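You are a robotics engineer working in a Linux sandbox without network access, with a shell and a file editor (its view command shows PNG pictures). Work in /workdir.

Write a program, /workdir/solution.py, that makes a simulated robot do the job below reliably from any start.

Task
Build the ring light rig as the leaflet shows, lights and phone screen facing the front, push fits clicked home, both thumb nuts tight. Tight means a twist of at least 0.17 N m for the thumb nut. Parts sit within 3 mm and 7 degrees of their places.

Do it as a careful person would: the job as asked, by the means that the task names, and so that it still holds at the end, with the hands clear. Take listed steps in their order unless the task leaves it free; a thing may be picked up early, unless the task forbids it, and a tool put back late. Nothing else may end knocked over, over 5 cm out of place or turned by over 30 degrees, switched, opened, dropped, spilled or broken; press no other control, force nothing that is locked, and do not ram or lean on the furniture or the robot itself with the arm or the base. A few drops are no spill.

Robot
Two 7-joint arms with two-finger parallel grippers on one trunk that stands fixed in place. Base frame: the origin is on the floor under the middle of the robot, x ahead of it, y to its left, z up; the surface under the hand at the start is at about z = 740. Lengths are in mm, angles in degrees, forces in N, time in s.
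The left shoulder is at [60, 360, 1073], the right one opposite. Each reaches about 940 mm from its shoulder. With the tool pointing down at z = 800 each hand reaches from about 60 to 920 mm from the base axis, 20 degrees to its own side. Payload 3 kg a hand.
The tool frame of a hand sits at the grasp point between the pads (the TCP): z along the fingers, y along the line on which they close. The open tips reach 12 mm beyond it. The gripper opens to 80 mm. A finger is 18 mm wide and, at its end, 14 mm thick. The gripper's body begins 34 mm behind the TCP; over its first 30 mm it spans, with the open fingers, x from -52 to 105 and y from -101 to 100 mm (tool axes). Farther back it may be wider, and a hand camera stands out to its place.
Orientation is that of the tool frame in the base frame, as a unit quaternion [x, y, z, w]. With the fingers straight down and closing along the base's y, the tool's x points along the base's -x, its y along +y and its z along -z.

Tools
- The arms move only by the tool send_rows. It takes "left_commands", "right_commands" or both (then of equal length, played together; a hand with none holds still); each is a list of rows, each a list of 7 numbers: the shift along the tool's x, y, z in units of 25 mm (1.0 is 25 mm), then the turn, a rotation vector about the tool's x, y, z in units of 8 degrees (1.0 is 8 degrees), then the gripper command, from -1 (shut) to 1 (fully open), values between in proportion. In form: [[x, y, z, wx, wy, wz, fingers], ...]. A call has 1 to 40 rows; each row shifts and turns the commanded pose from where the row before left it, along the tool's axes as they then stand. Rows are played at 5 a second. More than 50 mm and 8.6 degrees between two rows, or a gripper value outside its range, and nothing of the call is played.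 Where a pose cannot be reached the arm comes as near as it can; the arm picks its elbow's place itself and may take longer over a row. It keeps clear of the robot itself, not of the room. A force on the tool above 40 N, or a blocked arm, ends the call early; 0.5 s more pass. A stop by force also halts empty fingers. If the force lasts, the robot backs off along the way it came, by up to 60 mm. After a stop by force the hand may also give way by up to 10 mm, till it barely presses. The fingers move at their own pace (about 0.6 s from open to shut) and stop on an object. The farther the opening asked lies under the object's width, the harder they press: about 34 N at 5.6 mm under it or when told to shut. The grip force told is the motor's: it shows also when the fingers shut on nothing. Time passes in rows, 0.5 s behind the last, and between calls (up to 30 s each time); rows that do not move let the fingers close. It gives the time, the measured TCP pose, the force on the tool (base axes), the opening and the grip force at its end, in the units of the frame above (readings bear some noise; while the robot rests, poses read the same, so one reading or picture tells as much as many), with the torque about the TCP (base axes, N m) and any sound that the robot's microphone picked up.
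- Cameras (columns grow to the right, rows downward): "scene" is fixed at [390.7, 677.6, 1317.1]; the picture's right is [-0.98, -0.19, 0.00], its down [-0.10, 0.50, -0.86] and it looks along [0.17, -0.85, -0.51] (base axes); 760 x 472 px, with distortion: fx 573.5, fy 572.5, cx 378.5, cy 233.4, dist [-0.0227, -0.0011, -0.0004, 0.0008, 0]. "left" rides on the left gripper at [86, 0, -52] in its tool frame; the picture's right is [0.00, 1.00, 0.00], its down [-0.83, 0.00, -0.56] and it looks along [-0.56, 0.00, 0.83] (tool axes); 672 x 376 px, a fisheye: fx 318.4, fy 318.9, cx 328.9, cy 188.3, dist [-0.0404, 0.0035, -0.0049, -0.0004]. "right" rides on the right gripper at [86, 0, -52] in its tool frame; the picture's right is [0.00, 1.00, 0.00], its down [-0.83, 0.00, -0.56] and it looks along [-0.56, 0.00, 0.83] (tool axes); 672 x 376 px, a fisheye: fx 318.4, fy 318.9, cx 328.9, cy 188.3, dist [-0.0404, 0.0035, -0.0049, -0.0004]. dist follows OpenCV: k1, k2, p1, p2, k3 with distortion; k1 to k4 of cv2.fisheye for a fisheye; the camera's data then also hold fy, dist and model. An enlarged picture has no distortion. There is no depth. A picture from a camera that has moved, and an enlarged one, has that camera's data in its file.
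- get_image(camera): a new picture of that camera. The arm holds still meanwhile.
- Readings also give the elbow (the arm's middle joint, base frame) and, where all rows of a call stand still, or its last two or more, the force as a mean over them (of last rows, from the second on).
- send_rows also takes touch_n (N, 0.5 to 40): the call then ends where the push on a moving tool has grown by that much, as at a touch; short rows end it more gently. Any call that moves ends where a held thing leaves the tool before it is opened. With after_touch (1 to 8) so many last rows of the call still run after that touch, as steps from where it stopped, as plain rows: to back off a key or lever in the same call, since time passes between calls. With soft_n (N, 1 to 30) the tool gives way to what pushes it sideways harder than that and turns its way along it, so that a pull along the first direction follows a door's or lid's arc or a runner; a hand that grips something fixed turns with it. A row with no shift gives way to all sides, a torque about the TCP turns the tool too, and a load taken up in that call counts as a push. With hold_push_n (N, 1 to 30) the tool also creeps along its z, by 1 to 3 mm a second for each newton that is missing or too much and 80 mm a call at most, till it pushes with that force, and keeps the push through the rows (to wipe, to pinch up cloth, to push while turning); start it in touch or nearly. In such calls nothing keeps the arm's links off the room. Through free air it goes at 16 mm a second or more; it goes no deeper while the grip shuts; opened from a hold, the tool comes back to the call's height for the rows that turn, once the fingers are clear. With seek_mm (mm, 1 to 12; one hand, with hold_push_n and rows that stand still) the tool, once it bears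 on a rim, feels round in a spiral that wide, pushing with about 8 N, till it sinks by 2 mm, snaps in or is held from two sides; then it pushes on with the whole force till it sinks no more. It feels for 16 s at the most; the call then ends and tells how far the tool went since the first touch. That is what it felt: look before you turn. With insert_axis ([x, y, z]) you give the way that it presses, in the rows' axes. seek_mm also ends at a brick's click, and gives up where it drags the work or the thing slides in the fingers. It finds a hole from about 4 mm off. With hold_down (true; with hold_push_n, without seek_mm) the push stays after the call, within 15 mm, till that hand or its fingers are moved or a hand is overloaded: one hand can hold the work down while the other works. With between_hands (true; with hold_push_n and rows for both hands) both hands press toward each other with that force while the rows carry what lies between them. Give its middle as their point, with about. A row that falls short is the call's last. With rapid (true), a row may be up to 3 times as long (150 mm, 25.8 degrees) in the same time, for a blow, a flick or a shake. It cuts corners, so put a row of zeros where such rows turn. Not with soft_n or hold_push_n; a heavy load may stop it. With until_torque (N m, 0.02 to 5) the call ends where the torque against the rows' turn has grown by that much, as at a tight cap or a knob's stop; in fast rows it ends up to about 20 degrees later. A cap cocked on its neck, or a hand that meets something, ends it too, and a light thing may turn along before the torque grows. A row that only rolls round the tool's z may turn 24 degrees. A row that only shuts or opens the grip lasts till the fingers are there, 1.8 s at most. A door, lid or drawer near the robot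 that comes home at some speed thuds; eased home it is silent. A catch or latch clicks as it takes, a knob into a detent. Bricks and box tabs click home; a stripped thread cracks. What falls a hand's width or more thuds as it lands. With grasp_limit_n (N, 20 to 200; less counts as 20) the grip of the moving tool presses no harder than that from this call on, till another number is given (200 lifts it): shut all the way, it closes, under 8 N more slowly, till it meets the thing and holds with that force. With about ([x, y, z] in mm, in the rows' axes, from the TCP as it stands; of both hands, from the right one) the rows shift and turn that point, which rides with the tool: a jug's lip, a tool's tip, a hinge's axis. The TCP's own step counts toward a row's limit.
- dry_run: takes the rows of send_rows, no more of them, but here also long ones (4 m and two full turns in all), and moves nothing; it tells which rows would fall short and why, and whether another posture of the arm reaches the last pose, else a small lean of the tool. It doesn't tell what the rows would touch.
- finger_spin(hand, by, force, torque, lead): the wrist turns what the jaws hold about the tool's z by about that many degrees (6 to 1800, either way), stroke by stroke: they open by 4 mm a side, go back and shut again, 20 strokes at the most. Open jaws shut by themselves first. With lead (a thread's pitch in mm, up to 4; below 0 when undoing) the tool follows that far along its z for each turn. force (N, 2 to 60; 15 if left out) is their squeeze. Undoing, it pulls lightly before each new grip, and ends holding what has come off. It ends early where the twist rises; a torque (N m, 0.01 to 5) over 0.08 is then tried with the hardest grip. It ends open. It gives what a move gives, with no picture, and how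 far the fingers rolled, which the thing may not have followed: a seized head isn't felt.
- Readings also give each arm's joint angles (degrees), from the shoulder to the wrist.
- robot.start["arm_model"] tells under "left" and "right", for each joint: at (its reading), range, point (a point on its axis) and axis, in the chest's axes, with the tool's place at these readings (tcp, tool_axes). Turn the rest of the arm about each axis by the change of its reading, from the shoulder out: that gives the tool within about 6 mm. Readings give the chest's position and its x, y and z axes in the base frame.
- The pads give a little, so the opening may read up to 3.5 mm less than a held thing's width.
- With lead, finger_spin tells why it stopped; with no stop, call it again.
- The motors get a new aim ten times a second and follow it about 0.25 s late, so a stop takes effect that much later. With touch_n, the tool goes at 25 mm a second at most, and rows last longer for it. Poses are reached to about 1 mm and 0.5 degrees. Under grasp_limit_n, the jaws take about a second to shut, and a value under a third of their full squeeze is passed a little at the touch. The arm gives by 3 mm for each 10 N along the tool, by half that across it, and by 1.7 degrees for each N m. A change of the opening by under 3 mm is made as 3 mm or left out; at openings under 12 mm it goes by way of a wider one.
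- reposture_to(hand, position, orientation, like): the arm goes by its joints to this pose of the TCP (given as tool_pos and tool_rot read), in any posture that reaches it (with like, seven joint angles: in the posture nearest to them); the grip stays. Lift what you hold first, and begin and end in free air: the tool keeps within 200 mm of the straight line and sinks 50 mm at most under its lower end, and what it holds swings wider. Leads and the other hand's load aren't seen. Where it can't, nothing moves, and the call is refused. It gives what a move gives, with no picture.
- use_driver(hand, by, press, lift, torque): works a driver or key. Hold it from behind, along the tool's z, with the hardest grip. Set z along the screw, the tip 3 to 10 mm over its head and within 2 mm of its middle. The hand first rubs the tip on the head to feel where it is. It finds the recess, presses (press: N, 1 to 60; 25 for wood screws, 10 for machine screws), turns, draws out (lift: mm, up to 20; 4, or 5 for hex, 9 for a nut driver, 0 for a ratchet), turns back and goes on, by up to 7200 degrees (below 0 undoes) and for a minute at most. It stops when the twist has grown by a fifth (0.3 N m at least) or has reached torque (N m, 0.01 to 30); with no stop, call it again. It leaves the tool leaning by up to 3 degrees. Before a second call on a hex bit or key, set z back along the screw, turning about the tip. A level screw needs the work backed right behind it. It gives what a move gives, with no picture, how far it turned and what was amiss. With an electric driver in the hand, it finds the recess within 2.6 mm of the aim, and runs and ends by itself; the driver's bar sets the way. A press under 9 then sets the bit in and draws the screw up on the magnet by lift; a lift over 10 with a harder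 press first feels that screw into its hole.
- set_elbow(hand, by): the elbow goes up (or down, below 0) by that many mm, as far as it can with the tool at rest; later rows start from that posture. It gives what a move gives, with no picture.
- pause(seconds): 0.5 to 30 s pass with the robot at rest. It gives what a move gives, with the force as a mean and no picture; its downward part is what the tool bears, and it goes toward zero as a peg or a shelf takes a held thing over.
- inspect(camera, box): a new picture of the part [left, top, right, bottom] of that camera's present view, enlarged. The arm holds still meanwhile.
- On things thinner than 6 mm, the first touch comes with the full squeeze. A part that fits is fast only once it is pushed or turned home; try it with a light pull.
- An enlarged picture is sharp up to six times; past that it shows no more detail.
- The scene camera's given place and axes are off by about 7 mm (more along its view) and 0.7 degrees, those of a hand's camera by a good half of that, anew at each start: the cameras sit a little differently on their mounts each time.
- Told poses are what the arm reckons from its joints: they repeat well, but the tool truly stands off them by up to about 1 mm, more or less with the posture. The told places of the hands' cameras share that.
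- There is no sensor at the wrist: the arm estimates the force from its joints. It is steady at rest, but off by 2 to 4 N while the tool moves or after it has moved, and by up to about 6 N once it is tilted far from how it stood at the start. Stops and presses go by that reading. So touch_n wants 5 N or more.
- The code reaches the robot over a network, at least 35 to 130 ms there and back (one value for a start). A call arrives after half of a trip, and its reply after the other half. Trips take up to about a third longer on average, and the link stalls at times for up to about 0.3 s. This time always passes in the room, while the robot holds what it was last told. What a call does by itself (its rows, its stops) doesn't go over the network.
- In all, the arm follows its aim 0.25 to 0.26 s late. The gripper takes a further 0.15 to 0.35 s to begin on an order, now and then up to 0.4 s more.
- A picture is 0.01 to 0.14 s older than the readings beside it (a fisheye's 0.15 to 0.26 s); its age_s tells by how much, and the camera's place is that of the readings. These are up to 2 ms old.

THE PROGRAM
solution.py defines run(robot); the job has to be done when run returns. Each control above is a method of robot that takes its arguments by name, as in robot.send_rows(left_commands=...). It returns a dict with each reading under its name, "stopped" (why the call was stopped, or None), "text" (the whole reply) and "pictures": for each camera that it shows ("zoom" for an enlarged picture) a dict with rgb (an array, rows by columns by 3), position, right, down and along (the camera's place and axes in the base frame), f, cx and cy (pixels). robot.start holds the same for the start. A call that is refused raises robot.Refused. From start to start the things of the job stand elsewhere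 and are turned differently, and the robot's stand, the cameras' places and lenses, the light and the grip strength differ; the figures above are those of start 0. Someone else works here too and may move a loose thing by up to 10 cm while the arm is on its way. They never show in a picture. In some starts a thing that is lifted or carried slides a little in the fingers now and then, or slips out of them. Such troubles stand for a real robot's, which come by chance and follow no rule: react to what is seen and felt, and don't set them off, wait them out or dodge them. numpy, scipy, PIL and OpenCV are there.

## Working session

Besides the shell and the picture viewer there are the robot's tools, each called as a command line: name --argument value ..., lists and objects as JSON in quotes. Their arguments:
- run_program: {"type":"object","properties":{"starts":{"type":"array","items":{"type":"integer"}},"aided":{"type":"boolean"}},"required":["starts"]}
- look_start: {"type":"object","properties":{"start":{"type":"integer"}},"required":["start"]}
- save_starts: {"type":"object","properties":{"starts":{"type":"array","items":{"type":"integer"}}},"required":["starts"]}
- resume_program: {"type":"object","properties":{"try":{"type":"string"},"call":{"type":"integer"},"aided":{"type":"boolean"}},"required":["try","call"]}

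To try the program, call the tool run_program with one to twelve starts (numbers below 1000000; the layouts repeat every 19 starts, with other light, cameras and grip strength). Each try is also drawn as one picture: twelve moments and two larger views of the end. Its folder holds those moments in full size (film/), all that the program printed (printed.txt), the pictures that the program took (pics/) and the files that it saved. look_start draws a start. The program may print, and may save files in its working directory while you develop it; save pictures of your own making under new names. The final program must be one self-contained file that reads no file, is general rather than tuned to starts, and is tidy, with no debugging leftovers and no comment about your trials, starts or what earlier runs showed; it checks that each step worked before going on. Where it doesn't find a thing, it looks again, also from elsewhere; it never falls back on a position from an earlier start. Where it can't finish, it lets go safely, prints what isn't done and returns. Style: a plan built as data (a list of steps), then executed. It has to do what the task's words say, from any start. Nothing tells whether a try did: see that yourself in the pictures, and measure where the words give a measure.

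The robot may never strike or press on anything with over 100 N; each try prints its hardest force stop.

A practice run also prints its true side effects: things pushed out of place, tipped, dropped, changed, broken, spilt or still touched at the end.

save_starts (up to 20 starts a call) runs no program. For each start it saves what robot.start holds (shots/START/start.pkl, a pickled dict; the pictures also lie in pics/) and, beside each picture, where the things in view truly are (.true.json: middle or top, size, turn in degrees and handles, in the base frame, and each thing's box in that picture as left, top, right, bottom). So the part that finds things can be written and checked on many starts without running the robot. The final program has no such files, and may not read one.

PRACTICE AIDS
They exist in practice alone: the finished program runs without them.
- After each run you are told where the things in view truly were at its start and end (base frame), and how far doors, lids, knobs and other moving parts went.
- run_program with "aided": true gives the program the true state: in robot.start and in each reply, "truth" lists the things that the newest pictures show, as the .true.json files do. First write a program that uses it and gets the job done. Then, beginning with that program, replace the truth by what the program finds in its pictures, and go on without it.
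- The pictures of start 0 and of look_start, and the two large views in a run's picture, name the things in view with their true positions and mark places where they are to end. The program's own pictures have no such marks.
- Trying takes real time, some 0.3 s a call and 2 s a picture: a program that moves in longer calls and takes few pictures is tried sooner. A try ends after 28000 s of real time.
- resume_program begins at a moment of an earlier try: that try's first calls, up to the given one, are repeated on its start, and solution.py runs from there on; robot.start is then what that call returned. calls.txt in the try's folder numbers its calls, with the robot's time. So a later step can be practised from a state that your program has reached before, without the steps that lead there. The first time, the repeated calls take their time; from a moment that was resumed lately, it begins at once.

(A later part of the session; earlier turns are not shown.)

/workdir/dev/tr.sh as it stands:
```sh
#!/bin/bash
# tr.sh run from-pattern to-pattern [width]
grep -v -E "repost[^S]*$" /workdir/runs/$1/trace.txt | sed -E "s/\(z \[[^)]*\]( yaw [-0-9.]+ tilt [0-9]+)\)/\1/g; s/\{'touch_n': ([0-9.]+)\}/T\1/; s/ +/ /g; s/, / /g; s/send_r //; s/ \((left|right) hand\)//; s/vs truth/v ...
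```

```bash
cd /workdir && dev/tr.sh 016_start1 '' '' 150 | grep -v 'finger' | head -230
```

```text
[0] ===== step 0 table (cpu 1)
[18] #1 survey table [ 400. -895.] mounts [array([-0.9 -0.6 1.4 -0.2 -0.  -0.2]) array([ 2.6 -0.4 0.5 -0.3 0.2 0.4])]
[18] base [0.1 0.9 0. ] ; leaflet [ 998. -249. 872.]; ring ligh [ 1.3 -0.9 0. ] ; cross bar [-0.3 1.5 -0.5] ; phone [ 0.9 -0.3 0. ] ; microphon [-0.8 
[32] #2 survey table [ 400. -895.] mounts [array([-1.5 -2.1 4.9 -0.3 -0.1 -0.1]) array([ 1.8 -0.9 1.5 -0.3 0.3 0.5])]
[32] base [0.2 0.1 0. ] ; leaflet [ 3. -1.8 -0.5] ; ring ligh [ 0.1 -0.2 0. ] ; cross bar [ 0.1 1.1 -0.5] ; phone [-0. -3.2 0. ] ; microphon [-1.7 0.8
[32] ===== step 1 base (cpu 20)
[32] base at [ 706. -244. 64.]: 248.0
[32] base at [ 670. -220. -90.]: 46.8
[32] base at [ 685. -235. -120.]: 43.0
[32] base at [ 685. -220. -60.]: 48.4
[32] base at [ 730. -220. -105.]: 41.5
[32] base at [ 715. -250. -75.]: 46.8
[32] base at [ 760. -235. -60.]: 47.3
[32] base at [ 775. -220. -90.]: 46.4
[32] base at [ 745. -265. -120.]: 45.9
[32] base at [ 700. -280. -105.]: 44.1
[32] base at [ 775. -280. -75.]: 45.1
[32] base at [ 775. -295. -105.]: 54.3
[32] base at [625. 125. -90.]: 46.0
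[32] base at [ 745. -310. -60.]: 42.6
[32] route right 0.0 grasp [ 0. 10. 34.] [ 0. -0. -1.] w16
[36] r 1 -> [697.0 -239.5 844.1] F[0.2 -0.6 -1.8] M[0.14 -0.15 -0.07] w32.3/0
[38] #3 locate: base [ 705.7 -243.7 761. ] vs [-0.3 0.3 0. ] yaw 64.0 tilt 0
[39] r 4 T8.0 -> [696.6 -238.9 773.8] F[0.0 0.0 -1.4] M[0.1 0.02 0.03] w32.3/0
[40] r 1 -> [696.4 -239.3 773.8] F[-0.9 -1.0 -1.7] M[-0.01 -0.11 -0.05] w15.8/36
[41] r 4 -> [696.5 -239.7 813.5] F[-0.2 -0.4 -16.5] M[0.2 0.05 -0.02] w15.8/36
[44] r 4 T8.0 -> [740.2 -223.0 784.3] F[0.6 -0.1 -14.7] M[-0.02 -0.01 -0.16] w15.8/36
[45] r 14 T8.0 -> [740.0 -223.0 774.0] F[-0.4 0.0 -15.3] M[-0.08 -0.2 -0.05] w15.8/36 STOP row 12: touch
[46] r 1 -> [739.7 -222.6 774.3] F[-0.5 0.5 -0.7] M[0.09 -0.04 -0.02] w30.0/0
[47] r 5 -> [739.1 -222.7 834.1] F[0.0 -1.5 -1.8] M[0.18 -0.03 -0.05] w30.0/0
[49] #4 locate: base [ 730.6 -219.9 761. ] vs [0.6 0.1 0. ] yaw -105.0 tilt 0
[49] ===== step 2 column (cpu 71)
[49] route right 0.0 grasp [ 0. 0. 105.] [ 0. -0. -1.] w14
[51] r 1 -> [573.5 -419.6 914.7] F[0.1 -0.1 -0.8] M[0.05 -0.03 -0.1] w30.0/0
[53] #5 locate: column [ 573.8 -418.8 802. ] vs [0.8 0.2 0. ] yaw -123.0 tilt 0
[54] r 4 T8.0 -> [573.8 -419.0 844.7] F[1.0 -0.6 -0.6] M[0.14 0.09 -0.09] w30.0/0
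[55] r 1 -> [573.8 -419.0 844.9] F[1.1 -0.5 -0.6] M[0.14 0.07 -0.07] w13.9/36
[56] r 5 -> [573.4 -419.1 885.1] F[1.0 -2.3 -2.0] M[0.18 0.04 -0.14] w13.9/36
[62] #6 fit [0.69 0.55] [0.69 0.56]: column [ 740.9 -223.4 874.6] vs [ 0.9 -0.4 0.6] yaw -105.0 tilt 0; base [ 730.8 -220.1 761.4] vs [ 0.8 -0.1 0.4] 
[62] column off [-0.1 -0.4 52.3 0.1 -0.1 -0.6]
[63] r 4 T8.0 -> [739.8 -221.9 893.3] F[-1.2 -0.2 -2.0] M[0.07 -0.04 -0.08] w13.9/36
[65] r 1 T8.0 -> [739.5 -223.1 892.4] F[-1.4 -0.6 -2.8] M[0.04 -0.1 -0.02] w13.9/36
[68] #7 fit [0.69 0.6 ] [0.7 0.6]: column [ 740.2 -223.5 850. ] vs [ 0.2 -0.5 1. ] yaw -105.0 tilt 1; base [ 730.7 -220.2 761.4] vs [ 0.7 -0.2 0.4] ya
[68] column off [-1. -0.3 27.7 -0.3 0.5 -0.1]
[69] r 1 T8.0 -> [739.6 -222.5 889.7] F[-0.8 -1.0 -3.2] M[0.15 -0.11 -0.08] w13.9/36
[71] r 26 T8.0 -> [740.2 -223.0 866.2] F[0.6 -1.2 -0.7] M[0.0 0.03 0.04] w13.9/36 STOP row 20: touch
[71] lowered [ 0.4 -0.2 1.6 0.2 -0.2 -0.1]
[72] r 24 T16 -> [740.4 -222.6 866.2] F[1.3 -0.6 -1.2] M[0.16 0.11 -0.03] w13.9/35 STOP row 12: touch
[72] lowered [ 0.6 -0.3 1.6 0.1 -0. -0.1]
[73] r 39 T31.0 -> [740.4 -223.0 864.6] F[1.4 -0.9 1.7] M[0.12 -0.01 0.05] w13.9/36 HEARD snap STOP row 17: touch
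[73] lowered [ 0.1 -1.4 -0. -0.4 -0. 0.1]
[74] r 1 -> [739.4 -222.5 863.3] F[2.1 -0.8 -1.2] M[0.1 0.1 -0.04] w26.1/0
[75] r 5 -> [739.1 -222.7 923.9] F[0.6 -1.0 -1.7] M[0.11 0.0 -0.23] w26.1/0
[78] #8 fit [0.62 0.66] [0.62 0.66]: column [ 740.5 -222.7 822.6] vs [0.5 0.3 0.6] yaw -105.0 tilt 0; base [ 730.8 -219.8 761.3] vs [0.8 0.2 0.3] yaw 
[78] column sits [-0.1 -0. 0.3 0.1 0. 0.1]
[78] ===== step 3 cross bar (cpu 73)
[78] route right 0.9 grasp [28. 0. 16.] [ 0. 0. -1.] w36
[83] r 1 -> [672.9 -66.5 826.0] F[1.0 0.3 0.5] M[0.02 0.03 -0.05] w52.1/0
[85] #9 locate: cross bar [702. -44.5 755.5] vs [-0. 0.5 -0.5] yaw 177.0 tilt 0
[86] r 4 T8.0 -> [673.0 -67.1 756.1] F[0.6 0.1 0.2] M[0.05 -0.07 -0.07] w52.1/0
[87] r 1 -> [673.0 -67.0 756.1] F[0.1 -1.2 -0.6] M[0.2 -0.3 -0.07] w35.6/36
[88] r 4 -> [672.9 -67.3 796.1] F[0.7 -0.4 -4.1] M[0.1 0.14 -0.2] w35.6/35
[95] #10 fit [0.56 0.66] [0.56 0.67]: cross bar [ 717.8 -216.2 929.5] vs [0.8 0.8 0.5] yaw -105.0 tilt 0; column [ 740.3 -221.8 822.5] vs [0.3 1.2 0.5
[95] cross bar off [-0.6 -0.1 63.3 -0.1 -1. -0.4]
[96] r 3 T8.0 -> [732.8 -250.0 906.6] F[0.9 0.4 -3.5] M[-0.12 -0.03 -0.07] w35.6/36
[99] #11 fit [0.58 0.65] [0.58 0.64]: cross bar [ 717.7 -217. 906.2] vs [0.7 0. 0.2] yaw -105.0 tilt 1; column [ 740.6 -222. 822.5] vs [0.6 1. 0.5] ya
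[99] cross bar off [ 0.1 0.2 40. -0.1 0.6 0.1]
[100] r 1 T8.0 -> [733.0 -249.7 903.0] F[1.2 1.9 -3.5] M[-0.22 0.08 -0.11] w35.6/35
[102] r 34 T8.0 -> [733.1 -249.8 866.2] F[0.3 0.7 -2.1] M[-0.05 0.03 -0.04] w35.6/36 STOP row 28: touch
[102] lowered [ 0.3 0.8 -0.2 0. 0. -0.1]
[103] r 1 -> [733.1 -249.8 866.1] F[0.6 0.3 -1.9] M[-0.01 0.03 -0.03] w47.5/0
[104] r 5 -> [732.5 -249.6 926.1] F[0.6 -1.0 -0.9] M[0.1 -0.04 0.02] w47.5/0
[107] #12 fit [0.58 0.5 ] [0.59 0.52]: cross bar [ 717.6 -217.3 865.5] vs [ 0.6 -0.3 -0.5] yaw -105.0 tilt 0; column [ 740.5 -223.3 822.3] vs [ 0.5 -0
[107] cross bar sits [ 0.2 0.1 -0.5 -0.3 -0. 0. ]
[107] ===== step 4 microphone holder (cpu 76)
[107] route right 0.7 grasp [-56. 0. 25.] [ 0. 0. -1.] w30
[110] r 1 -> [456.7 -133.4 834.8] F[0.4 -0.7 -0.4] M[0.11 0.06 -0.08] w47.5/0
[112] #13 locate: microphone holder [ 451.3 -158.9 756. ] vs [0.3 0.1 0. ] yaw -106.0 tilt 0
[113] r 4 T8.0 -> [458.3 -135.1 765.0] F[-0.9 1.1 0.2] M[-0.16 -0.22 -0.09] w47.5/0
[114] r 1 -> [458.3 -134.9 765.0] F[-0.4 0.5 0.2] M[-0.05 -0.12 -0.1] w27.7/36
[115] r 4 -> [458.7 -135.0 805.5] F[0.1 0.0 -0.7] M[-0.02 -0.05 -0.16] w27.7/36
[123] #14 fit [0.65 0.55] [0.66 0.52]: microphone holder [ 768.3 -124.9 926.7] vs [ 0.3 0.1 -0.3] yaw -105.0 tilt 0; cross bar [ 717.6 -217.1 865.3] v
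[123] microphone holder off [-1.8 0.5 48.8 0.1 0.4 0.1]
[124] r 4 T8.0 -> [772.8 -102.8 911.5] F[0.2 -0.7 0.5] M[0.14 -0.13 0.05] w27.7/36
[127] #15 fit [0.64 0.56] [0.64 0.52]: microphone holder [ 767.2 -126.8 902.5] vs [ 1.2 0.2 -0.5] yaw -105.0 tilt 0; cross bar [ 717.7 -217.1 865.3] v
[127] microphone holder off [ 0.2 -0.1 24.7 0.1 0.4 0.1]
[128] r 1 T8.0 -> [772.8 -102.6 908.5] F[0.7 -0.9 0.5] M[-0.03 -0.02 0.08] w27.7/36
[130] r 24 T8.0 -> [772.8 -101.7 880.5] F[-0.7 -0.4 1.1] M[0.06 -0.1 -0.02] w27.7/36 STOP row 24: touch
[130] lowered [-0.5 -0. -5.5 0.1 -0.6 0.2]
[131] r 1 -> [772.4 -103.1 880.8] F[-0.6 -0.9 -1.5] M[0.17 -0.21 -0.03] w39.6/0
[132] r 5 -> [773.1 -102.0 940.2] F[0.0 -0.3 -1.4] M[0.09 0.01 -0.16] w39.6/0
[135] #16 fit [0.57 0.56] [0.57 0.56]: microphone holder [ 766.6 -125.9 872.5] vs [ 0.6 0.1 -0.5] yaw -105.0 tilt 3; cross bar [ 717.7 -216.2 865.5] v
[135] microphone holder sits [ 1.3 0.1 -0.3 0.3 -0. -0.4]
[135] ===== step 5 fill light (cpu 79)
[135] route right 0.0 grasp [50. 0. 36.] [ 0. 0. -1.] w26
[138] r 1 -> [493.4 112.3 846.0] F[0.2 -0.1 -0.2] M[0.01 -0.09 -0.12] w42.6/0
[140] #17 locate: fill light [499.1 125.3 766. ] vs [0.1 1.3 0. ] yaw -102.0 tilt 0
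[141] r 4 T8.0 -> [496.5 109.3 775.8] F[-0.6 0.1 0.8] M[0.1 0.03 0.09] w42.6/0
[142] r 1 -> [496.1 109.4 776.1] F[0.2 0.0 0.1] M[0.1 0.01 0.05] w26.1/36
[143] r 4 -> [496.1 109.0 816.1] F[0.1 -2.5 -1.7] M[0.2 0.0 -0.2] w26.1/35
[150] #18 fit [0.64 0.46] [0.64 0.45]: fill light [ 714.5 -324.7 937.5] vs [0.5 0.3 0.5] yaw -105.0 tilt 0; cross bar [ 718. -215.9 866. ] vs [ 1. 1.1
[150] fill light off [ 4.7 -0.1 45. 0.1 2.8 1. ]
[151] r 3 T8.0 -> [711.0 -333.8 928.8] F[0.5 -0.2 -1.6] M[0.08 -0.03 -0.01] w26.1/36
[154] #19 fit [0.6 0.46] [0.6 0.51]: fill light [ 715.5 -319.8 919. ] vs [ 0.5 0.2 -0. ] yaw -106.0 tilt 3; cross bar [ 718.2 -216.3 866. ] vs [1.2 0.
[154] fill light off [-0.3 -0.4 25.2 -0. 0.1 -0.1]
[155] r 1 T8.0 -> [711.0 -333.7 925.3] F[0.3 0.4 -1.0] M[-0.07 -0.08 -0.01] w26.1/36
[157] r 1 T8.0 -> [712.2 -334.1 925.1] F[0.2 -0.2 -1.0] M[-0.07 -0.08 0.03] w26.1/36
[159] r 24 T8.0 -> [712.1 -335.9 915.0] F[0.0 -1.3 -1.0] M[0.06 -0.1 0.0] w26.1/36 STOP row 12: touch
[159] lowered [ 0.8 0.8 11.1 0.1 0.2 0.5]
[160] r 31 T14 -> [711.8 -336.0 914.8] F[-1.1 -2.8 1.5] M[0.06 0.17 0.04] w26.1/36 STOP row 9: touch
[160] lowered [ 1. 0.5 10.8 0.1 0.1 0.6]
[161] r 1 -> [711.6 -336.0 914.7] F[1.1 -0.3 -1.1] M[0.02 0.13 -0.03] w38.0/0
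[162] r 5 -> [712.4 -331.7 973.6] F[0.3 -0.8 -1.1] M[0.15 0.06 -0.11] w38.0/0
[165] #20 fit [0.53 0.52] [0.53 0.58]: fill light [ 713.9 -325.4 882.8] vs [ 0.9 -0.4 -0.2] yaw -105.0 tilt 3; cross bar [ 717.8 -217.3 866.2] vs [0.8
[165] fill light sits [ 0.8 -0.3 -0. 0.6 -0.2 0.4]
[165] ===== step 6 first thumb nut (cpu 83)
[165] route right 1.0 grasp [ 0. 0. 21.] [ 0. -0. -1.] w25
[170] r 1 -> [552.2 -212.7 830.9] F[1.1 0.1 -0.7] M[-0.01 0.05 -0.06] w40.9/0
[172] #21 locate: first thumb nut [ 552.6 -212.5 748. ] vs [0.6 0.5 0. ] yaw 33.0 tilt 0
[173] r 4 T8.0 -> [552.9 -212.2 761.1] F[-0.2 -1.5 1.3] M[0.24 0.0 -0.04] w40.9/0
[174] r 1 -> [552.7 -212.2 760.9] F[-0.1 -1.5 1.2] M[0.24 -0.02 -0.04] w25.7/36
[175] r 5 -> [552.6 -212.2 800.6] F[-0.3 -0.9 -1.2] M[0.24 -0.16 -0.15] w25.7/36
[182] #22 fit [0.64 0.53] [0.66 0.53]: first thumb nut [ 760.3 -155.1 919.5] vs [ 1.3 -0.1 0.5] yaw 56.0 tilt 0; cross bar [ 717.6 -217.9 866. ] vs [ 
[182] first thumb nut off [-1.5 4. 39. -2. -2.5 0. ]
[183] r 3 T8.0 -> [758.8 -159.0 911.8] F[1.5 0.3 -1.6] M[0.02 0.07 -0.05] w25.7/36
[185] r 1 T8.0 -> [757.6 -158.1 911.7] F[0.9 0.7 -1.7] M[-0.03 0.02 -0.05] w25.7/36
[188] #23 fit [0.66 0.56] [0.68 0.56]: first thumb nut [ 757.7 -159. 899. ] vs [ 0.7 -0. 0. ] yaw 56.0 tilt 3; cross bar [ 717.6 -218.2 866.1] vs [ 0.
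[188] first thumb nut off [-0.3 -1. 18.6 -0.3 -0.2 0. ]
[189] r 1 T8.0 -> [758.1 -158.0 908.1] F[0.5 0.7 -0.9] M[-0.12 0.01 -0.16] w25.7/36
[191] r 1 T8.0 -> [758.1 -158.7 909.1] F[0.5 0.4 -0.5] M[-0.03 -0.02 -0.04] w25.7/36
[193] r 21 T8.0 -> [759.4 -154.8 893.2] F[0.0 0.1 -0.3] M[0.05 -0.23 0.01] w25.4/36 STOP row 17: touch
[193] lowered [-0.7 3. -0. 0.2 -0.9 0. ]
[194] r 1 -> [759.4 -154.8 893.2] F[0.0 0.1 -1.3] M[0.07 -0.16 -0.02] w37.3/0
[195] r 5 -> [758.8 -158.6 952.3] F[-1.1 -2.1 -0.7] M[0.28 -0.23 -0.15] w37.3/0
[197] r 1 -> [759.3 -156.2 948.3] F[0.9 -0.2 0.8] M[0.02 0.01 -0.08] w41.2/0
[200] #24 fit [0.67 0.62] [0.7 0.62]: first thumb nut [ 757.9 -157.1 886.5] vs [ 0.9 -0.1 0.5] yaw 54.0 tilt 3; cross bar [ 717.2 -217.9 865.9] vs [ 1
[200] first thumb nut sits [-0.1 0.1 6.1 0. -0.2 0. ]
[201] r 14 T8.0 -> [758.2 -157.1 922.7] F[0.7 0.2 -0.6] M[-0.03 -0.05 -0.08] w41.2/0
[203] r 1 T8.0 -> [757.9 -158.1 923.1] F[0.9 0.0 -0.7] M[-0.05 0.0 -0.09] w41.2/0
[205] r 4 T8.0 -> [756.6 -157.6 899.0] F[0.4 -2.9 -0.7] M[0.22 -0.03 0.03] w41.2/0
[207] r 1 T8.0 -> [758.3 -157.3 898.8] F[-0.4 -2.7 -1.1] M[0.28 -0.17 0.01] w41.2/0
[209] r 1 -> [758.3 -157.4 898.6] F[-0.4 -2.8 -1.3] M[0.29 -0.19 0.03] w41.2/0
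[211] r 4 -> [757.7 -157.4 898.6] F[0.5 -1.7 -0.6] M[0.17 -0.04 -0.07] w41.2/0
[213] r 4 -> [757.2 -157.8 898.2] F[0.3 1.2 0.1] M[-0.11 -0.05 -0.07] w41.2/0
[215] r 4 -> [757.6 -157.5 897.4] F[-0.7 -2.7 0.3] M[0.27 -0.07 0.02] w41.9/0
[217] r 4 -> [757.6 -158.4 897.4] F[0.6 -1.2 1.5] M[0.25 -0.02 0.02] w40.9/0
[219] r 4 -> [757.6 -158.4 898.5] F[-0.1 -0.4 -0.9] M[0.16 -0.05 -0.05] w40.9/0
[221] r 4 -> [757.2 -157.3 897.8] F[1.4 0.1 1.2] M[0.1 0.06 0.01] w39.3/0
[223] r 4 -> [757.9 -158.2 896.3] F[-0.9 -1.5 0.3] M[0.29 -0.08 0.07] w39.3/0
[225] r 4 -> [758.1 -157.4 896.9] F[1.2 0.5 -0.5] M[-0.12 -0.04 -0.09] w41.2/0
[227] r 4 -> [757.6 -157.5 896.4] F[0.2 -0.9 -0.8] M[0.19 -0.08 0.02] w40.9/0
[229] r 4 -> [758.0 -157.8 896.4] F[1.5 -0.9 0.4] M[0.14 0.05 -0.12] w39.3/0
[231] r 4 -> [757.5 -157.7 896.4] F[-0.4 0.6 -1.4] M[-0.17 -0.19 -0.03] w41.2/0
[233] r 4 -> [757.4 -157.3 896.6] F[-1.0 -0.2 -0.7] M[0.14 -0.19 -0.24] w39.6/0
[235] r 4 -> [757.5 -157.2 896.2] F[0.8 -2.0 0.0] M[0.14 -0.1 0.0] w40.9/0
[237] r 4 -> [757.5 -157.9 895.3] F[1.2 -0.6 -1.0] M[-0.01 0.14 -0.07] w40.9/0
[239] r 4 -> [757.5 -157.6 894.9] F[0.6 -0.4 -1.5] M[-0.11 0.07 -0.08] w39.3/0
[241] r 4 -> [757.1 -158.1 895.2] F[0.0 -0.5 0.5] M[-0.02 -0.15 -0.12] w41.2/0
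[243] r 4 -> [758.0 -157.9 894.9] F[0.2 -0.4 -0.4] M[0.04 -0.12 -0.16] w39.3/0
[245] r 4 -> [757.7 -157.9 894.1] F[-0.2 0.6 -0.6] M[0.03 -0.04 -0.15] w41.2/0
[247] r 4 -> [758.0 -157.7 895.2] F[1.2 0.5 0.0] M[-0.05 0.09 -0.12] w40.9/0
[249] r 4 -> [757.5 -157.8 894.1] F[0.0 -0.2 -0.2] M[0.05 -0.12 -0.07] w39.3/0
[251] r 4 -> [757.7 -158.3 893.4] F[-0.5 -1.3 -0.3] M[0.07 -0.09 -0.1] w39.9/0
[253] r 4 -> [758.7 -157.7 894.7] F[-0.5 -0.7 -1.8] M[0.01 -0.07 -0.22] w40.9/0
[255] r 4 -> [757.3 -158.1 894.1] F[-0.6 -0.8 0.4] M[0.05 -0.26 -0.16] w40.9/0
[257] r 4 -> [757.9 -157.8 893.0] F[-0.9 0.4 0.9] M[0.01 -0.08 0.04] w39.3/0
[259] r 4 -> [757.7 -157.8 892.7] F[0.1 -0.8 -0.6] M[0.02 -0.13 -0.05] w39.3/0
[261] r 4 -> [758.3 -158.0 893.2] F[-1.0 0.2 -0.4] M[-0.03 -0.25 -0.03] w41.2/0
[263] r 4 -> [758.2 -158.0 892.3] F[0.2 -1.6 -0.9] M[0.27 -0.16 -0.15] w40.9/0
[265] r 1 -> [759.3 -158.0 893.4] F[-0.2 -0.3 0.2] M[-0.09 -0.1 -0.18] w41.2/0
[266] r 6 -> [759.4 -155.9 948.6] F[-1.1 -1.3 -1.1] M[0.05 -0.15 -0.08] w41.2/0
[269] #25 fit [0.65 0.54] [0.67 0.62]: first thumb nut [ 759.9 -156.3 876.2] vs [ 0.9 -0.3 0.2] yaw 49.0 tilt 0; cross bar [ 717.8 -217.5 865.4] vs [ 
[269] first thumb nut sits [-0.3 0. 0.1 0. -0.2 -0. ]
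[269] ===== step 7 second thumb nut (cpu 89)
[269] route right 1.0 grasp [ 0. 0. 21.] [ 0. -0. -1.] w25
[272] r 1 -> [555.3 -323.3 830.8] F[0.6 -1.3 0.2] M[0.21 0.0 -0.04] w41.2/0
[274] #26 locate: second thumb nut NONE
[275] #27 search: second thumb nut [ 615.7 -247.4 748. ] vs [1.7 1.6 0. ] yaw -134.0 tilt 0
[275] route right 1.4 grasp [ 0. -2. 21.] [ 0. 0.3 -1. ] w25
[277] r 1 -> [596.1 -244.7 828.9] F[-0.1 -0.1 -2.3] M[-0.04 -0.17 -0.07] w41.2/0
[279] #28 locate: second thumb nut [ 614.6 -248.4 748. ] vs [0.6 0.6 0. ] yaw -134.0 tilt 0
[280] r 4 T8.0 -> [611.9 -248.7 760.6] F[0.8 -1.8 1.2] M[0.18 -0.11 0.06] w41.2/0
[281] r 1 -> [611.8 -248.5 760.6] F[0.1 -1.7 1.5] M[0.15 -0.1 0.08] w25.1/36
[282] r 4 -> [611.2 -248.5 799.8] F[2.0 0.0 -1.6] M[0.1 0.1 -0.03] w25.1/36
[289] #29 fit [0.61 0.51] [0.6 0.52]: second thumb nut [ 723.4 -291.8 919. ] vs [ 0.4 0.2 -0. ] yaw 157.0 tilt 0; cross bar [ 717.5 -216.3 865.4] vs [
[289] second thumb nut off [-0.9 1.9 43.3 0.7 0.9 0. ]
[290] r 4 T8.0 -> [721.2 -288.6 907.4] F[-1.0 -1.3 0.4] M[0.07 -0.25 -0.05] w25.1/36
[292] r 1 T8.0 -> [720.7 -287.1 907.4] F[-0.7 -1.9 0.0] M[0.28 -0.14 -0.03] w25.1/36
[295] #30 fit [0.62 0.52] [0.61 0.54]: second thumb nut [ 721.7 -289.4 894.9] vs [ 0.7 0.6 -0.1] yaw 156.0 tilt 1; cross bar [ 717.4 -216.2 865.6] vs 
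[295] second thumb nut off [ 0.1 -0.8 19. -0.4 -0.3 -0. ]
[296] r 1 T8.0 -> [721.3 -287.9 902.9] F[-0.8 -1.3 0.8] M[0.13 -0.14 -0.13] w25.1/36
[298] r 20 T8.0 -> [721.1 -288.9 891.6] F[-1.7 -3.0 1.8] M[0.03 -0.31 0.02] w24.4/37 STOP row 12: touch
[298] lowered [-0.3 1.2 3.3 -0.2 0.6 -0. ]
[299] r 1 -> [720.7 -287.3 891.6] F[-0.7 0.1 0.2] M[0.08 -0.19 0.05] w37.3/0
[300] r 5 -> [717.8 -272.6 949.8] F[0.6 -0.6 -0.5] M[0.01 -0.07 -0.11] w37.3/0
[302] r 1 -> [721.9 -289.9 948.6] F[0.8 -0.5 0.1] M[0.13 0.11 -0.19] w41.2/0
[308] #31 fit [0.74 0.58] [0.75 0.62]: second thumb nut [ 722.9 -292.4 878.4] vs [ 0.9 -0.4 -0.6] yaw 148.0 tilt 3; cross bar [ 717.8 -217.5 865.9] vs
[308] second thumb nut sits [ 0.4 -0.1 6.1 0.2 -0.2 -0. ]
[309] r 14 T8.0 -> [723.0 -292.7 914.7] F[-1.2 -0.1 -1.0] M[-0.04 -0.27 -0.11] w41.2/0
[311] r 1 T8.0 -> [722.9 -292.8 914.8] F[-1.2 0.7 -1.3] M[-0.04 -0.26 -0.04] w41.2/0
[313] r 4 T8.0 -> [722.5 -293.1 890.6] F[-1.1 0.0 0.5] M[0.04 -0.2 -0.09] w41.2/0
[315] r 1 -> [722.9 -293.2 889.8] F[-0.5 -0.4 0.4] M[0.05 -0.22 -0.01] w41.2/0
[317] r 1 -> [723.2 -293.1 890.3] F[-0.4 0.4 -1.7] M[-0.12 -0.19 -0.19] w40.3/0
[319] r 1 -> [722.0 -293.2 889.4] F[1.1 -0.9 -0.7] M[0.09 0.0 -0.04] w40.6/0
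[321] r 1 -> [723.6 -293.2 889.5] F[-0.7 -1.0 0.1] M[0.12 -0.18 -0.14] w41.6/0
[323] r 1 -> [723.2 -292.7 889.9] F[0.7 -1.9 -1.0] M[0.31 -0.02 -0.09] w40.6/0
[325] r 1 -> [722.3 -292.8 889.9] F[0.1 0.8 -0.2] M[-0.11 0.05 -0.04] w39.3/0
[327] r 1 -> [723.3 -292.6 888.9] F[1.8 -0.4 -0.4] M[0.04 0.07 -0.13] w40.6/0
[329] r 1 -> [722.7 -292.9 888.9] F[-0.5 0.9 -0.9] M[-0.03 -0.14 -0.14] w41.2/0
[331] r 1 -> [723.6 -292.7 888.8] F[-0.1 -1.2 1.2] M[0.14 -0.09 -0.03] w41.2/0
[333] r 1 -> [722.9 -292.8 888.7] F[0.2 -0.4 0.0] M[-0.03 0.04 -0.1] w41.2/0
[335] r 1 -> [722.4 -292.8 887.4] F[0.7 -0.3 -1.0] M[0.1 -0.13 -0.07] w40.6/0
[337] r 1 -> [723.0 -292.7 888.1] F[-0.2 0.9 -0.9] M[-0.04 -0.14 -0.13] w41.9/0
[339] r 1 -> [722.6 -293.5 887.8] F[0.5 -0.2 -0.9] M[-0.03 -0.1 0.07] w41.2/0
[341] r 1 -> [723.1 -293.5 887.7] F[0.0 0.1 0.5] M[-0.09 -0.09 0.03] w40.3/0
[343] r 1 -> [723.1 -293.2 887.9] F[0.0 -2.4 -0.4] M[0.35 -0.03 -0.12] w40.3/0
[345] r 1 -> [723.1 -292.9 887.0] F[0.8 -1.1 -1.2] M[0.11 0.11 -0.05] w40.6/0
[347] r 1 -> [722.7 -293.0 886.6] F[-0.8 -0.7 -0.7] M[0.18 -0.1 -0.1] w41.6/0
[349] r 1 -> [723.0 -292.6 886.7] F[0.1 -0.8 -0.1] M[0.06 -0.05 -0.04] w40.3/0
[351] r 1 -> [722.4 -292.3 886.2] F[0.0 -0.9 -0.6] M[0.05 -0.12 -0.03] w40.3/0
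[353] r 1 -> [722.7 -293.8 885.9] F[0.5 -1.5 -0.9] M[0.25 -0.02 -0.1] w40.6/0
[355] r 1 -> [722.6 -292.5 886.3] F[1.3 -0.6 -1.8] M[0.16 0.07 -0.06] w41.6/0
[357] r 1 -> [723.4 -293.5 885.7] F[0.8 -0.9 -0.9] M[0.1 0.03 -0.03] w40.6/0
[359] r 1 -> [723.2 -293.0 885.1] F[1.0 -0.4 -1.9] M[0.04 -0.01 -0.16] w39.3/0
[361] r 1 -> [722.6 -292.3 885.7] F[-1.5 -0.4 -2.0] M[-0.02 -0.18 -0.05] w40.6/0
[363] r 1 -> [722.3 -291.9 885.9] F[-1.1 -0.3 -1.3] M[-0.13 -0.3 -0.15] w41.6/0
[365] r 1 -> [723.0 -293.1 885.5] F[0.0 -0.3 -0.5] M[0.01 -0.12 -0.09] w41.2/0
[367] r 1 -> [723.1 -293.1 885.3] F[-0.8 -0.4 0.5] M[0.14 -0.15 -0.01] w41.2/0
[369] r 1 -> [723.5 -293.2 884.8] F[-0.7 -1.1 -0.3] M[0.11 -0.03 -0.09] w40.3/0
[371] r 1 -> [721.4 -292.1 884.9] F[1.2 -0.6 -0.8] M[0.02 0.02 -0.09] w41.6/0
```

```bash
cd /workdir && grep -n 'finger' runs/016_start1/trace.txt | sed -n '1,2p;28,31p;57,70p' | cut -c1-230; dev/tr.sh 016_start1 'step 8' '' 170 | head -75
```

```text
196:[210 t380]   r finger  {'by': 80, 'lead': 1.0, 'torque': 0.25} -> [757.3, -157.4, 897.7] F[1.3, -0.4, -1.9] M[0.08, -0.03, -0.01] w41.2/0
198:[212 t389]   r finger  {'by': 80, 'lead': 1.0, 'torque': 0.25} -> [757.5, -157.8, 898.5] F[0.6, -1.0, -1.0] M[0.08, -0.01, -0.09] w38.3/0
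250:[264 t636]   r finger  {'by': 80, 'lead': 1.0, 'torque': 0.25} -> [759.3, -158.0, 893.4] F[-0.1, -0.3, 0.2] M[-0.09, -0.11, -0.17] w38.3/0 STOP the twist at the wrist rose to the torque asked for
295:[316 t719]   r finger  {'by': 80, 'lead': 1.0, 'torque': 0.25} -> [722.4, -292.7, 890.3] F[-1.4, 0.4, 0.2] M[0.03, -0.28, -0.12] w40.3/0
297:[318 t736]   r finger  {'by': 80, 'lead': 1.0, 'torque': 0.25} -> [722.4, -291.5, 890.9] F[0.2, -0.7, 1.0] M[0.06, -0.17, -0.07] w40.6/0
299:[320 t752]   r finger  {'by': 80, 'lead': 1.0, 'torque': 0.25} -> [721.6, -292.1, 889.8] F[-1.9, -0.6, 0.9] M[0.01, -0.26, -0.05] w41.6/0
394:[414 t1235] PRINT the fingers shut to 28 mm on the foam windshield, not to 37
405:[425 t1254] PRINT the fingers shut to 28 mm on the foam windshield, not to 37
416:[436 t1271] PRINT the fingers shut to 29 mm on the foam windshield, not to 37
427:[447 t1288] PRINT the fingers shut to 28 mm on the foam windshield, not to 37
437:[457 t1302] PRINT the fingers shut to 28 mm on the foam windshield, not to 37
460:[481 t1336] PRINT foam windshield: the foam windshield slipped out of the fingers
[375] ===== step 8 microphone (cpu 97)
[375] route left 2.7 grasp [ 0. -5. 55.] [ 0. 0.9 -0.5] w22
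[378] l 1 -> [420.7 -6.2 816.6] F[0.6 0.5 0.2] M[-0.21 0.03 -0.11] w37.6/0
[380] #33 locate: microphone [473.7 11.5 750.8] vs [ 0.7 -0.5 -0.2] yaw 21.0 tilt 90
[381] l 4 T8.0 -> [456.1 4.7 756.1] F[-1.8 -0.6 0.3] M[-0.04 -0.35 0.02] w37.6/0
[382] l 1 -> [456.0 4.7 756.1] F[-1.6 -0.4 0.3] M[-0.05 -0.32 0.02] w21.1/36
[383] l 5 -> [455.5 4.9 796.1] F[0.8 0.3 -2.8] M[0.25 -0.12 -0.03] w21.1/36
[390] #34 fit [0.7 0.46] [0.73 0.53]: microphone [ 774. -101.5 960.5] vs [1. 0.5 0.5] yaw 135.0 tilt 1; microphone holder [ 764.5 -127.4 882.3] vs [ 0.5 0.6 -0.7] yaw -10
[390] microphone off [-4.9 0.8 51.6 1.8 -1.3 -0. ]
[391] l 3 T8.0 -> [765.8 -103.1 959.6] F[-0.9 3.1 -0.7] M[-0.07 0.02 -0.06] w21.1/36
[394] #35 fit [0.64 0.46] [0.67 0.52]: microphone [ 770.4 -104.7 940.6] vs [0.4 1.3 0.6] yaw 135.0 tilt 2; microphone holder [ 764.5 -127.3 882.5] vs [ 0.5 0.7 -0.5] yaw 
[394] microphone off [ 0.1 -0.4 31.6 -0.2 -0.5 -0. ]
[395] l 1 T8.0 -> [766.0 -103.3 956.5] F[-1.3 4.0 0.0] M[0.02 0.14 -0.19] w21.1/36
[397] l 29 T8.0 -> [765.9 -98.9 920.2] F[-0.5 6.1 2.1] M[-0.23 -0.21 -0.02] w21.1/36 STOP row 29: touch
[397] lowered [-2. -1.8 -7.6 0.3 -0.1 0. ]
[398] l 15 T16 -> [767.7 -98.0 917.7] F[-2.3 4.0 1.8] M[-0.12 0.3 -0.23] w21.4/36 STOP row 15: touch
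[398] lowered [ -3.4 -0.7 -10.1 0.7 -0.5 0. ]
[399] l 28 T31.0 -> [769.1 -97.6 908.7] F[0.1 7.9 25.9] M[-0.44 0.61 -0.01] w21.8/35 HEARD snap
[399] lowered [ -4.1 1. -19.1 1.4 -0.7 0. ]
[400] l 1 -> [768.4 -97.8 910.0] F[-1.5 2.0 -0.3] M[-0.14 0.23 -0.17] w33.3/0
[401] l 6 -> [730.0 -64.8 921.3] F[-1.0 2.5 -0.3] M[-0.17 0.32 -0.07] w33.3/0
[404] #36 fit [0.62 0.49] [0.67 0.57]: microphone [ 772.4 -102.5 904.3] vs [1.4 0.5 0.3] yaw 136.0 tilt 0; microphone holder [ 765.7 -127. 878. ] vs [ 0.7 -0. -0. ] yaw -
[404] microphone sits [ 0. 0.4 0.7 0.4 -0.4 -0. ]
[404] ===== step 9 foam windshield (cpu 104)
[404] route left 3.1 grasp [ 0. 0. 12.] [ 0. -1. -0.3] w37
[408] l 1 -> [776.4 126.8 826.6] F[-1.4 -1.2 -1.5] M[-0.08 0.12 0.08] w53.5/0
[410] #37 locate: foam windshield [769.6 123.9 758.8] vs [ 0.6 -0.1 0.8] yaw -164.0 tilt 88
[411] l 4 T8.0 -> [758.7 120.9 758.7] F[-0.2 -0.2 0.5] M[-0.06 -0.11 0.28] w53.5/0
[412] l 1 -> [758.8 120.8 759.1] F[-0.1 0.1 0.8] M[-0.04 -0.05 0.19] w28.4/1 STOP row 1: the held thing left the tool
[413] l 1 -> [758.8 120.8 759.1] F[0.1 0.0 0.2] M[-0.04 -0.04 0.18] w53.5/0
[414] l 3 -> [776.7 127.0 827.1] F[-1.3 1.5 0.3] M[-0.1 0.0 0.09] w53.5/0
[414] PRINT the fingers shut to 28 mm on the foam windshield not to 37
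[416] #38 locate: foam windshield [770.1 124.4 758.8] vs [0.1 0.4 0.8] yaw -164.0 tilt 88
[416] route left 3.3 grasp [ 0. 0. 12.] [ 0. 1. -0.3] w37
[419] l 1 -> [777.1 126.1 826.8] F[1.0 0.5 0.0] M[-0.06 0.27 -0.27] w53.5/0
[421] #39 locate: foam windshield [770. 124.9 758.8] vs [0. 0.9 0.8] yaw -164.0 tilt 88
[422] l 4 T8.0 -> [759.6 121.8 758.3] F[0.5 -0.5 1.5] M[0.25 0.22 0.06] w53.5/0
[423] l 1 -> [759.4 122.3 759.0] F[-0.9 0.3 0.4] M[0.11 0.05 0.1] w28.1/2 STOP row 1: the held thing left the tool
[424] l 1 -> [759.4 122.2 758.9] F[-1.0 0.4 0.4] M[0.11 0.05 0.1] w53.1/0
[425] l 3 -> [777.0 126.2 826.2] F[-1.0 0.3 -0.3] M[0.06 -0.07 0.02] w53.1/0
[425] PRINT the fingers shut to 28 mm on the foam windshield not to 37
[427] #40 locate: foam windshield [771.1 126.2 758.8] vs [0.1 1.2 0.8] yaw -164.0 tilt 88
[427] route left 3.5 grasp [ 0. 0. 24.] [ 0. 1. -0.] w37
[430] l 1 -> [772.1 126.2 829.1] F[-0.7 0.3 -0.9] M[0.15 -0.19 0.1] w53.1/0
[432] #41 locate: foam windshield [770.9 125.3 758.8] vs [-0.1 0.3 0.8] yaw -164.0 tilt 88
[433] l 4 T8.0 -> [771.4 125.9 758.7] F[-0.3 0.8 0.7] M[0.01 0.02 -0.04] w53.1/0
[434] l 1 -> [771.4 125.9 758.9] F[-0.2 0.5 1.1] M[0.01 0.02 0.0] w28.7/2
[435] l 1 -> [771.4 125.9 758.8] F[-0.4 0.7 0.6] M[0.0 0.01 0.0] w52.5/0
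[436] l 3 -> [772.5 125.6 828.8] F[0.5 -0.1 -1.8] M[-0.01 0.04 0.11] w52.5/0
[436] PRINT the fingers shut to 29 mm on the foam windshield not to 37
[438] #42 locate: foam windshield [771.7 123.7 758.8] vs [-0.3 -0.3 0.8] yaw -74.0 tilt 90
[438] route left 3.6 grasp [ 0. 0. 24.] [ 0. 1. -0.] w37
[441] l 1 -> [772.7 124.1 828.8] F[0.0 0.3 -0.2] M[0.02 -0.22 0.09] w52.5/0
[443] #43 locate: foam windshield [772. 124.4 758.8] vs [-0. 0.4 0.8] yaw -74.0 tilt 90
[444] l 4 T8.0 -> [772.8 123.9 759.3] F[2.2 -0.3 0.2] M[-0.03 0.11 0.2] w52.5/0
[445] l 1 -> [772.7 124.0 759.2] F[1.8 -0.4 0.5] M[0.0 0.08 0.22] w28.4/3
[446] l 1 -> [772.7 124.0 759.2] F[2.0 -0.3 0.0] M[-0.02 0.08 0.22] w53.5/0
[447] l 3 -> [772.7 124.2 827.9] F[0.3 -0.1 0.1] M[0.01 -0.04 0.07] w53.5/0
[447] PRINT the fingers shut to 28 mm on the foam windshield not to 37
[449] #44 locate: foam windshield [771.6 124.5 758.8] vs [0.6 0.5 0.8] yaw -73.0 tilt 90
[449] route left 4.8 grasp [ 0. 9. 12.] [ 0. -1. 0.] w37
[451] l 1 -> [760.6 121.2 838.0] F[-0.3 0.2 0.0] M[-0.08 -0.19 -0.06] w53.5/0
[453] #45 locate: foam windshield [771.6 124.4 758.8] vs [0.6 0.4 0.8] yaw -73.0 tilt 90
[454] l 4 T8.0 -> [761.3 121.0 767.5] F[-0.3 -0.6 -0.1] M[0.06 -0.05 0.05] w53.5/0
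[455] l 1 -> [761.5 121.2 767.8] F[0.4 0.0 -0.4] M[0.0 0.14 0.05] w28.4/3 STOP row 1: the held thing left the tool
[456] l 1 -> [761.5 121.1 767.8] F[0.4 0.0 -0.3] M[-0.01 0.15 0.05] w52.5/0
[457] l 3 -> [759.8 121.3 838.1] F[-0.3 -1.7 -1.7] M[0.33 -0.04 0.06] w52.5/0
[457] PRINT the fingers shut to 28 mm on the foam windshield not to 37
[459] #46 locate: foam windshield [774.6 115.8 758.8] vs [0.6 0.8 0.8] yaw -77.0 tilt 88
[460] #47 search: foam windshield [774.4 115.5 758.8] vs [0.4 0.5 0.8] yaw -77.0 tilt 88
[460] PRINT foam windshield: the foam windshield could not be picked up
[460] route left 4.2 grasp [ 0. 3. 12.] [ 0. -1. 0.] w37
[462] l 1 -> [763.8 112.2 832.0] F[-0.4 0.1 0.3] M[0.1 -0.16 0.2] w52.5/0
[464] #48 locate: foam windshield [774.8 115.7 758.8] vs [0.8 0.7 0.8] yaw -77.0 tilt 88
[465] l 4 T8.0 -> [764.0 113.6 761.9] F[-0.2 -0.4 0.8] M[0.06 -0.15 0.13] w52.5/0
```

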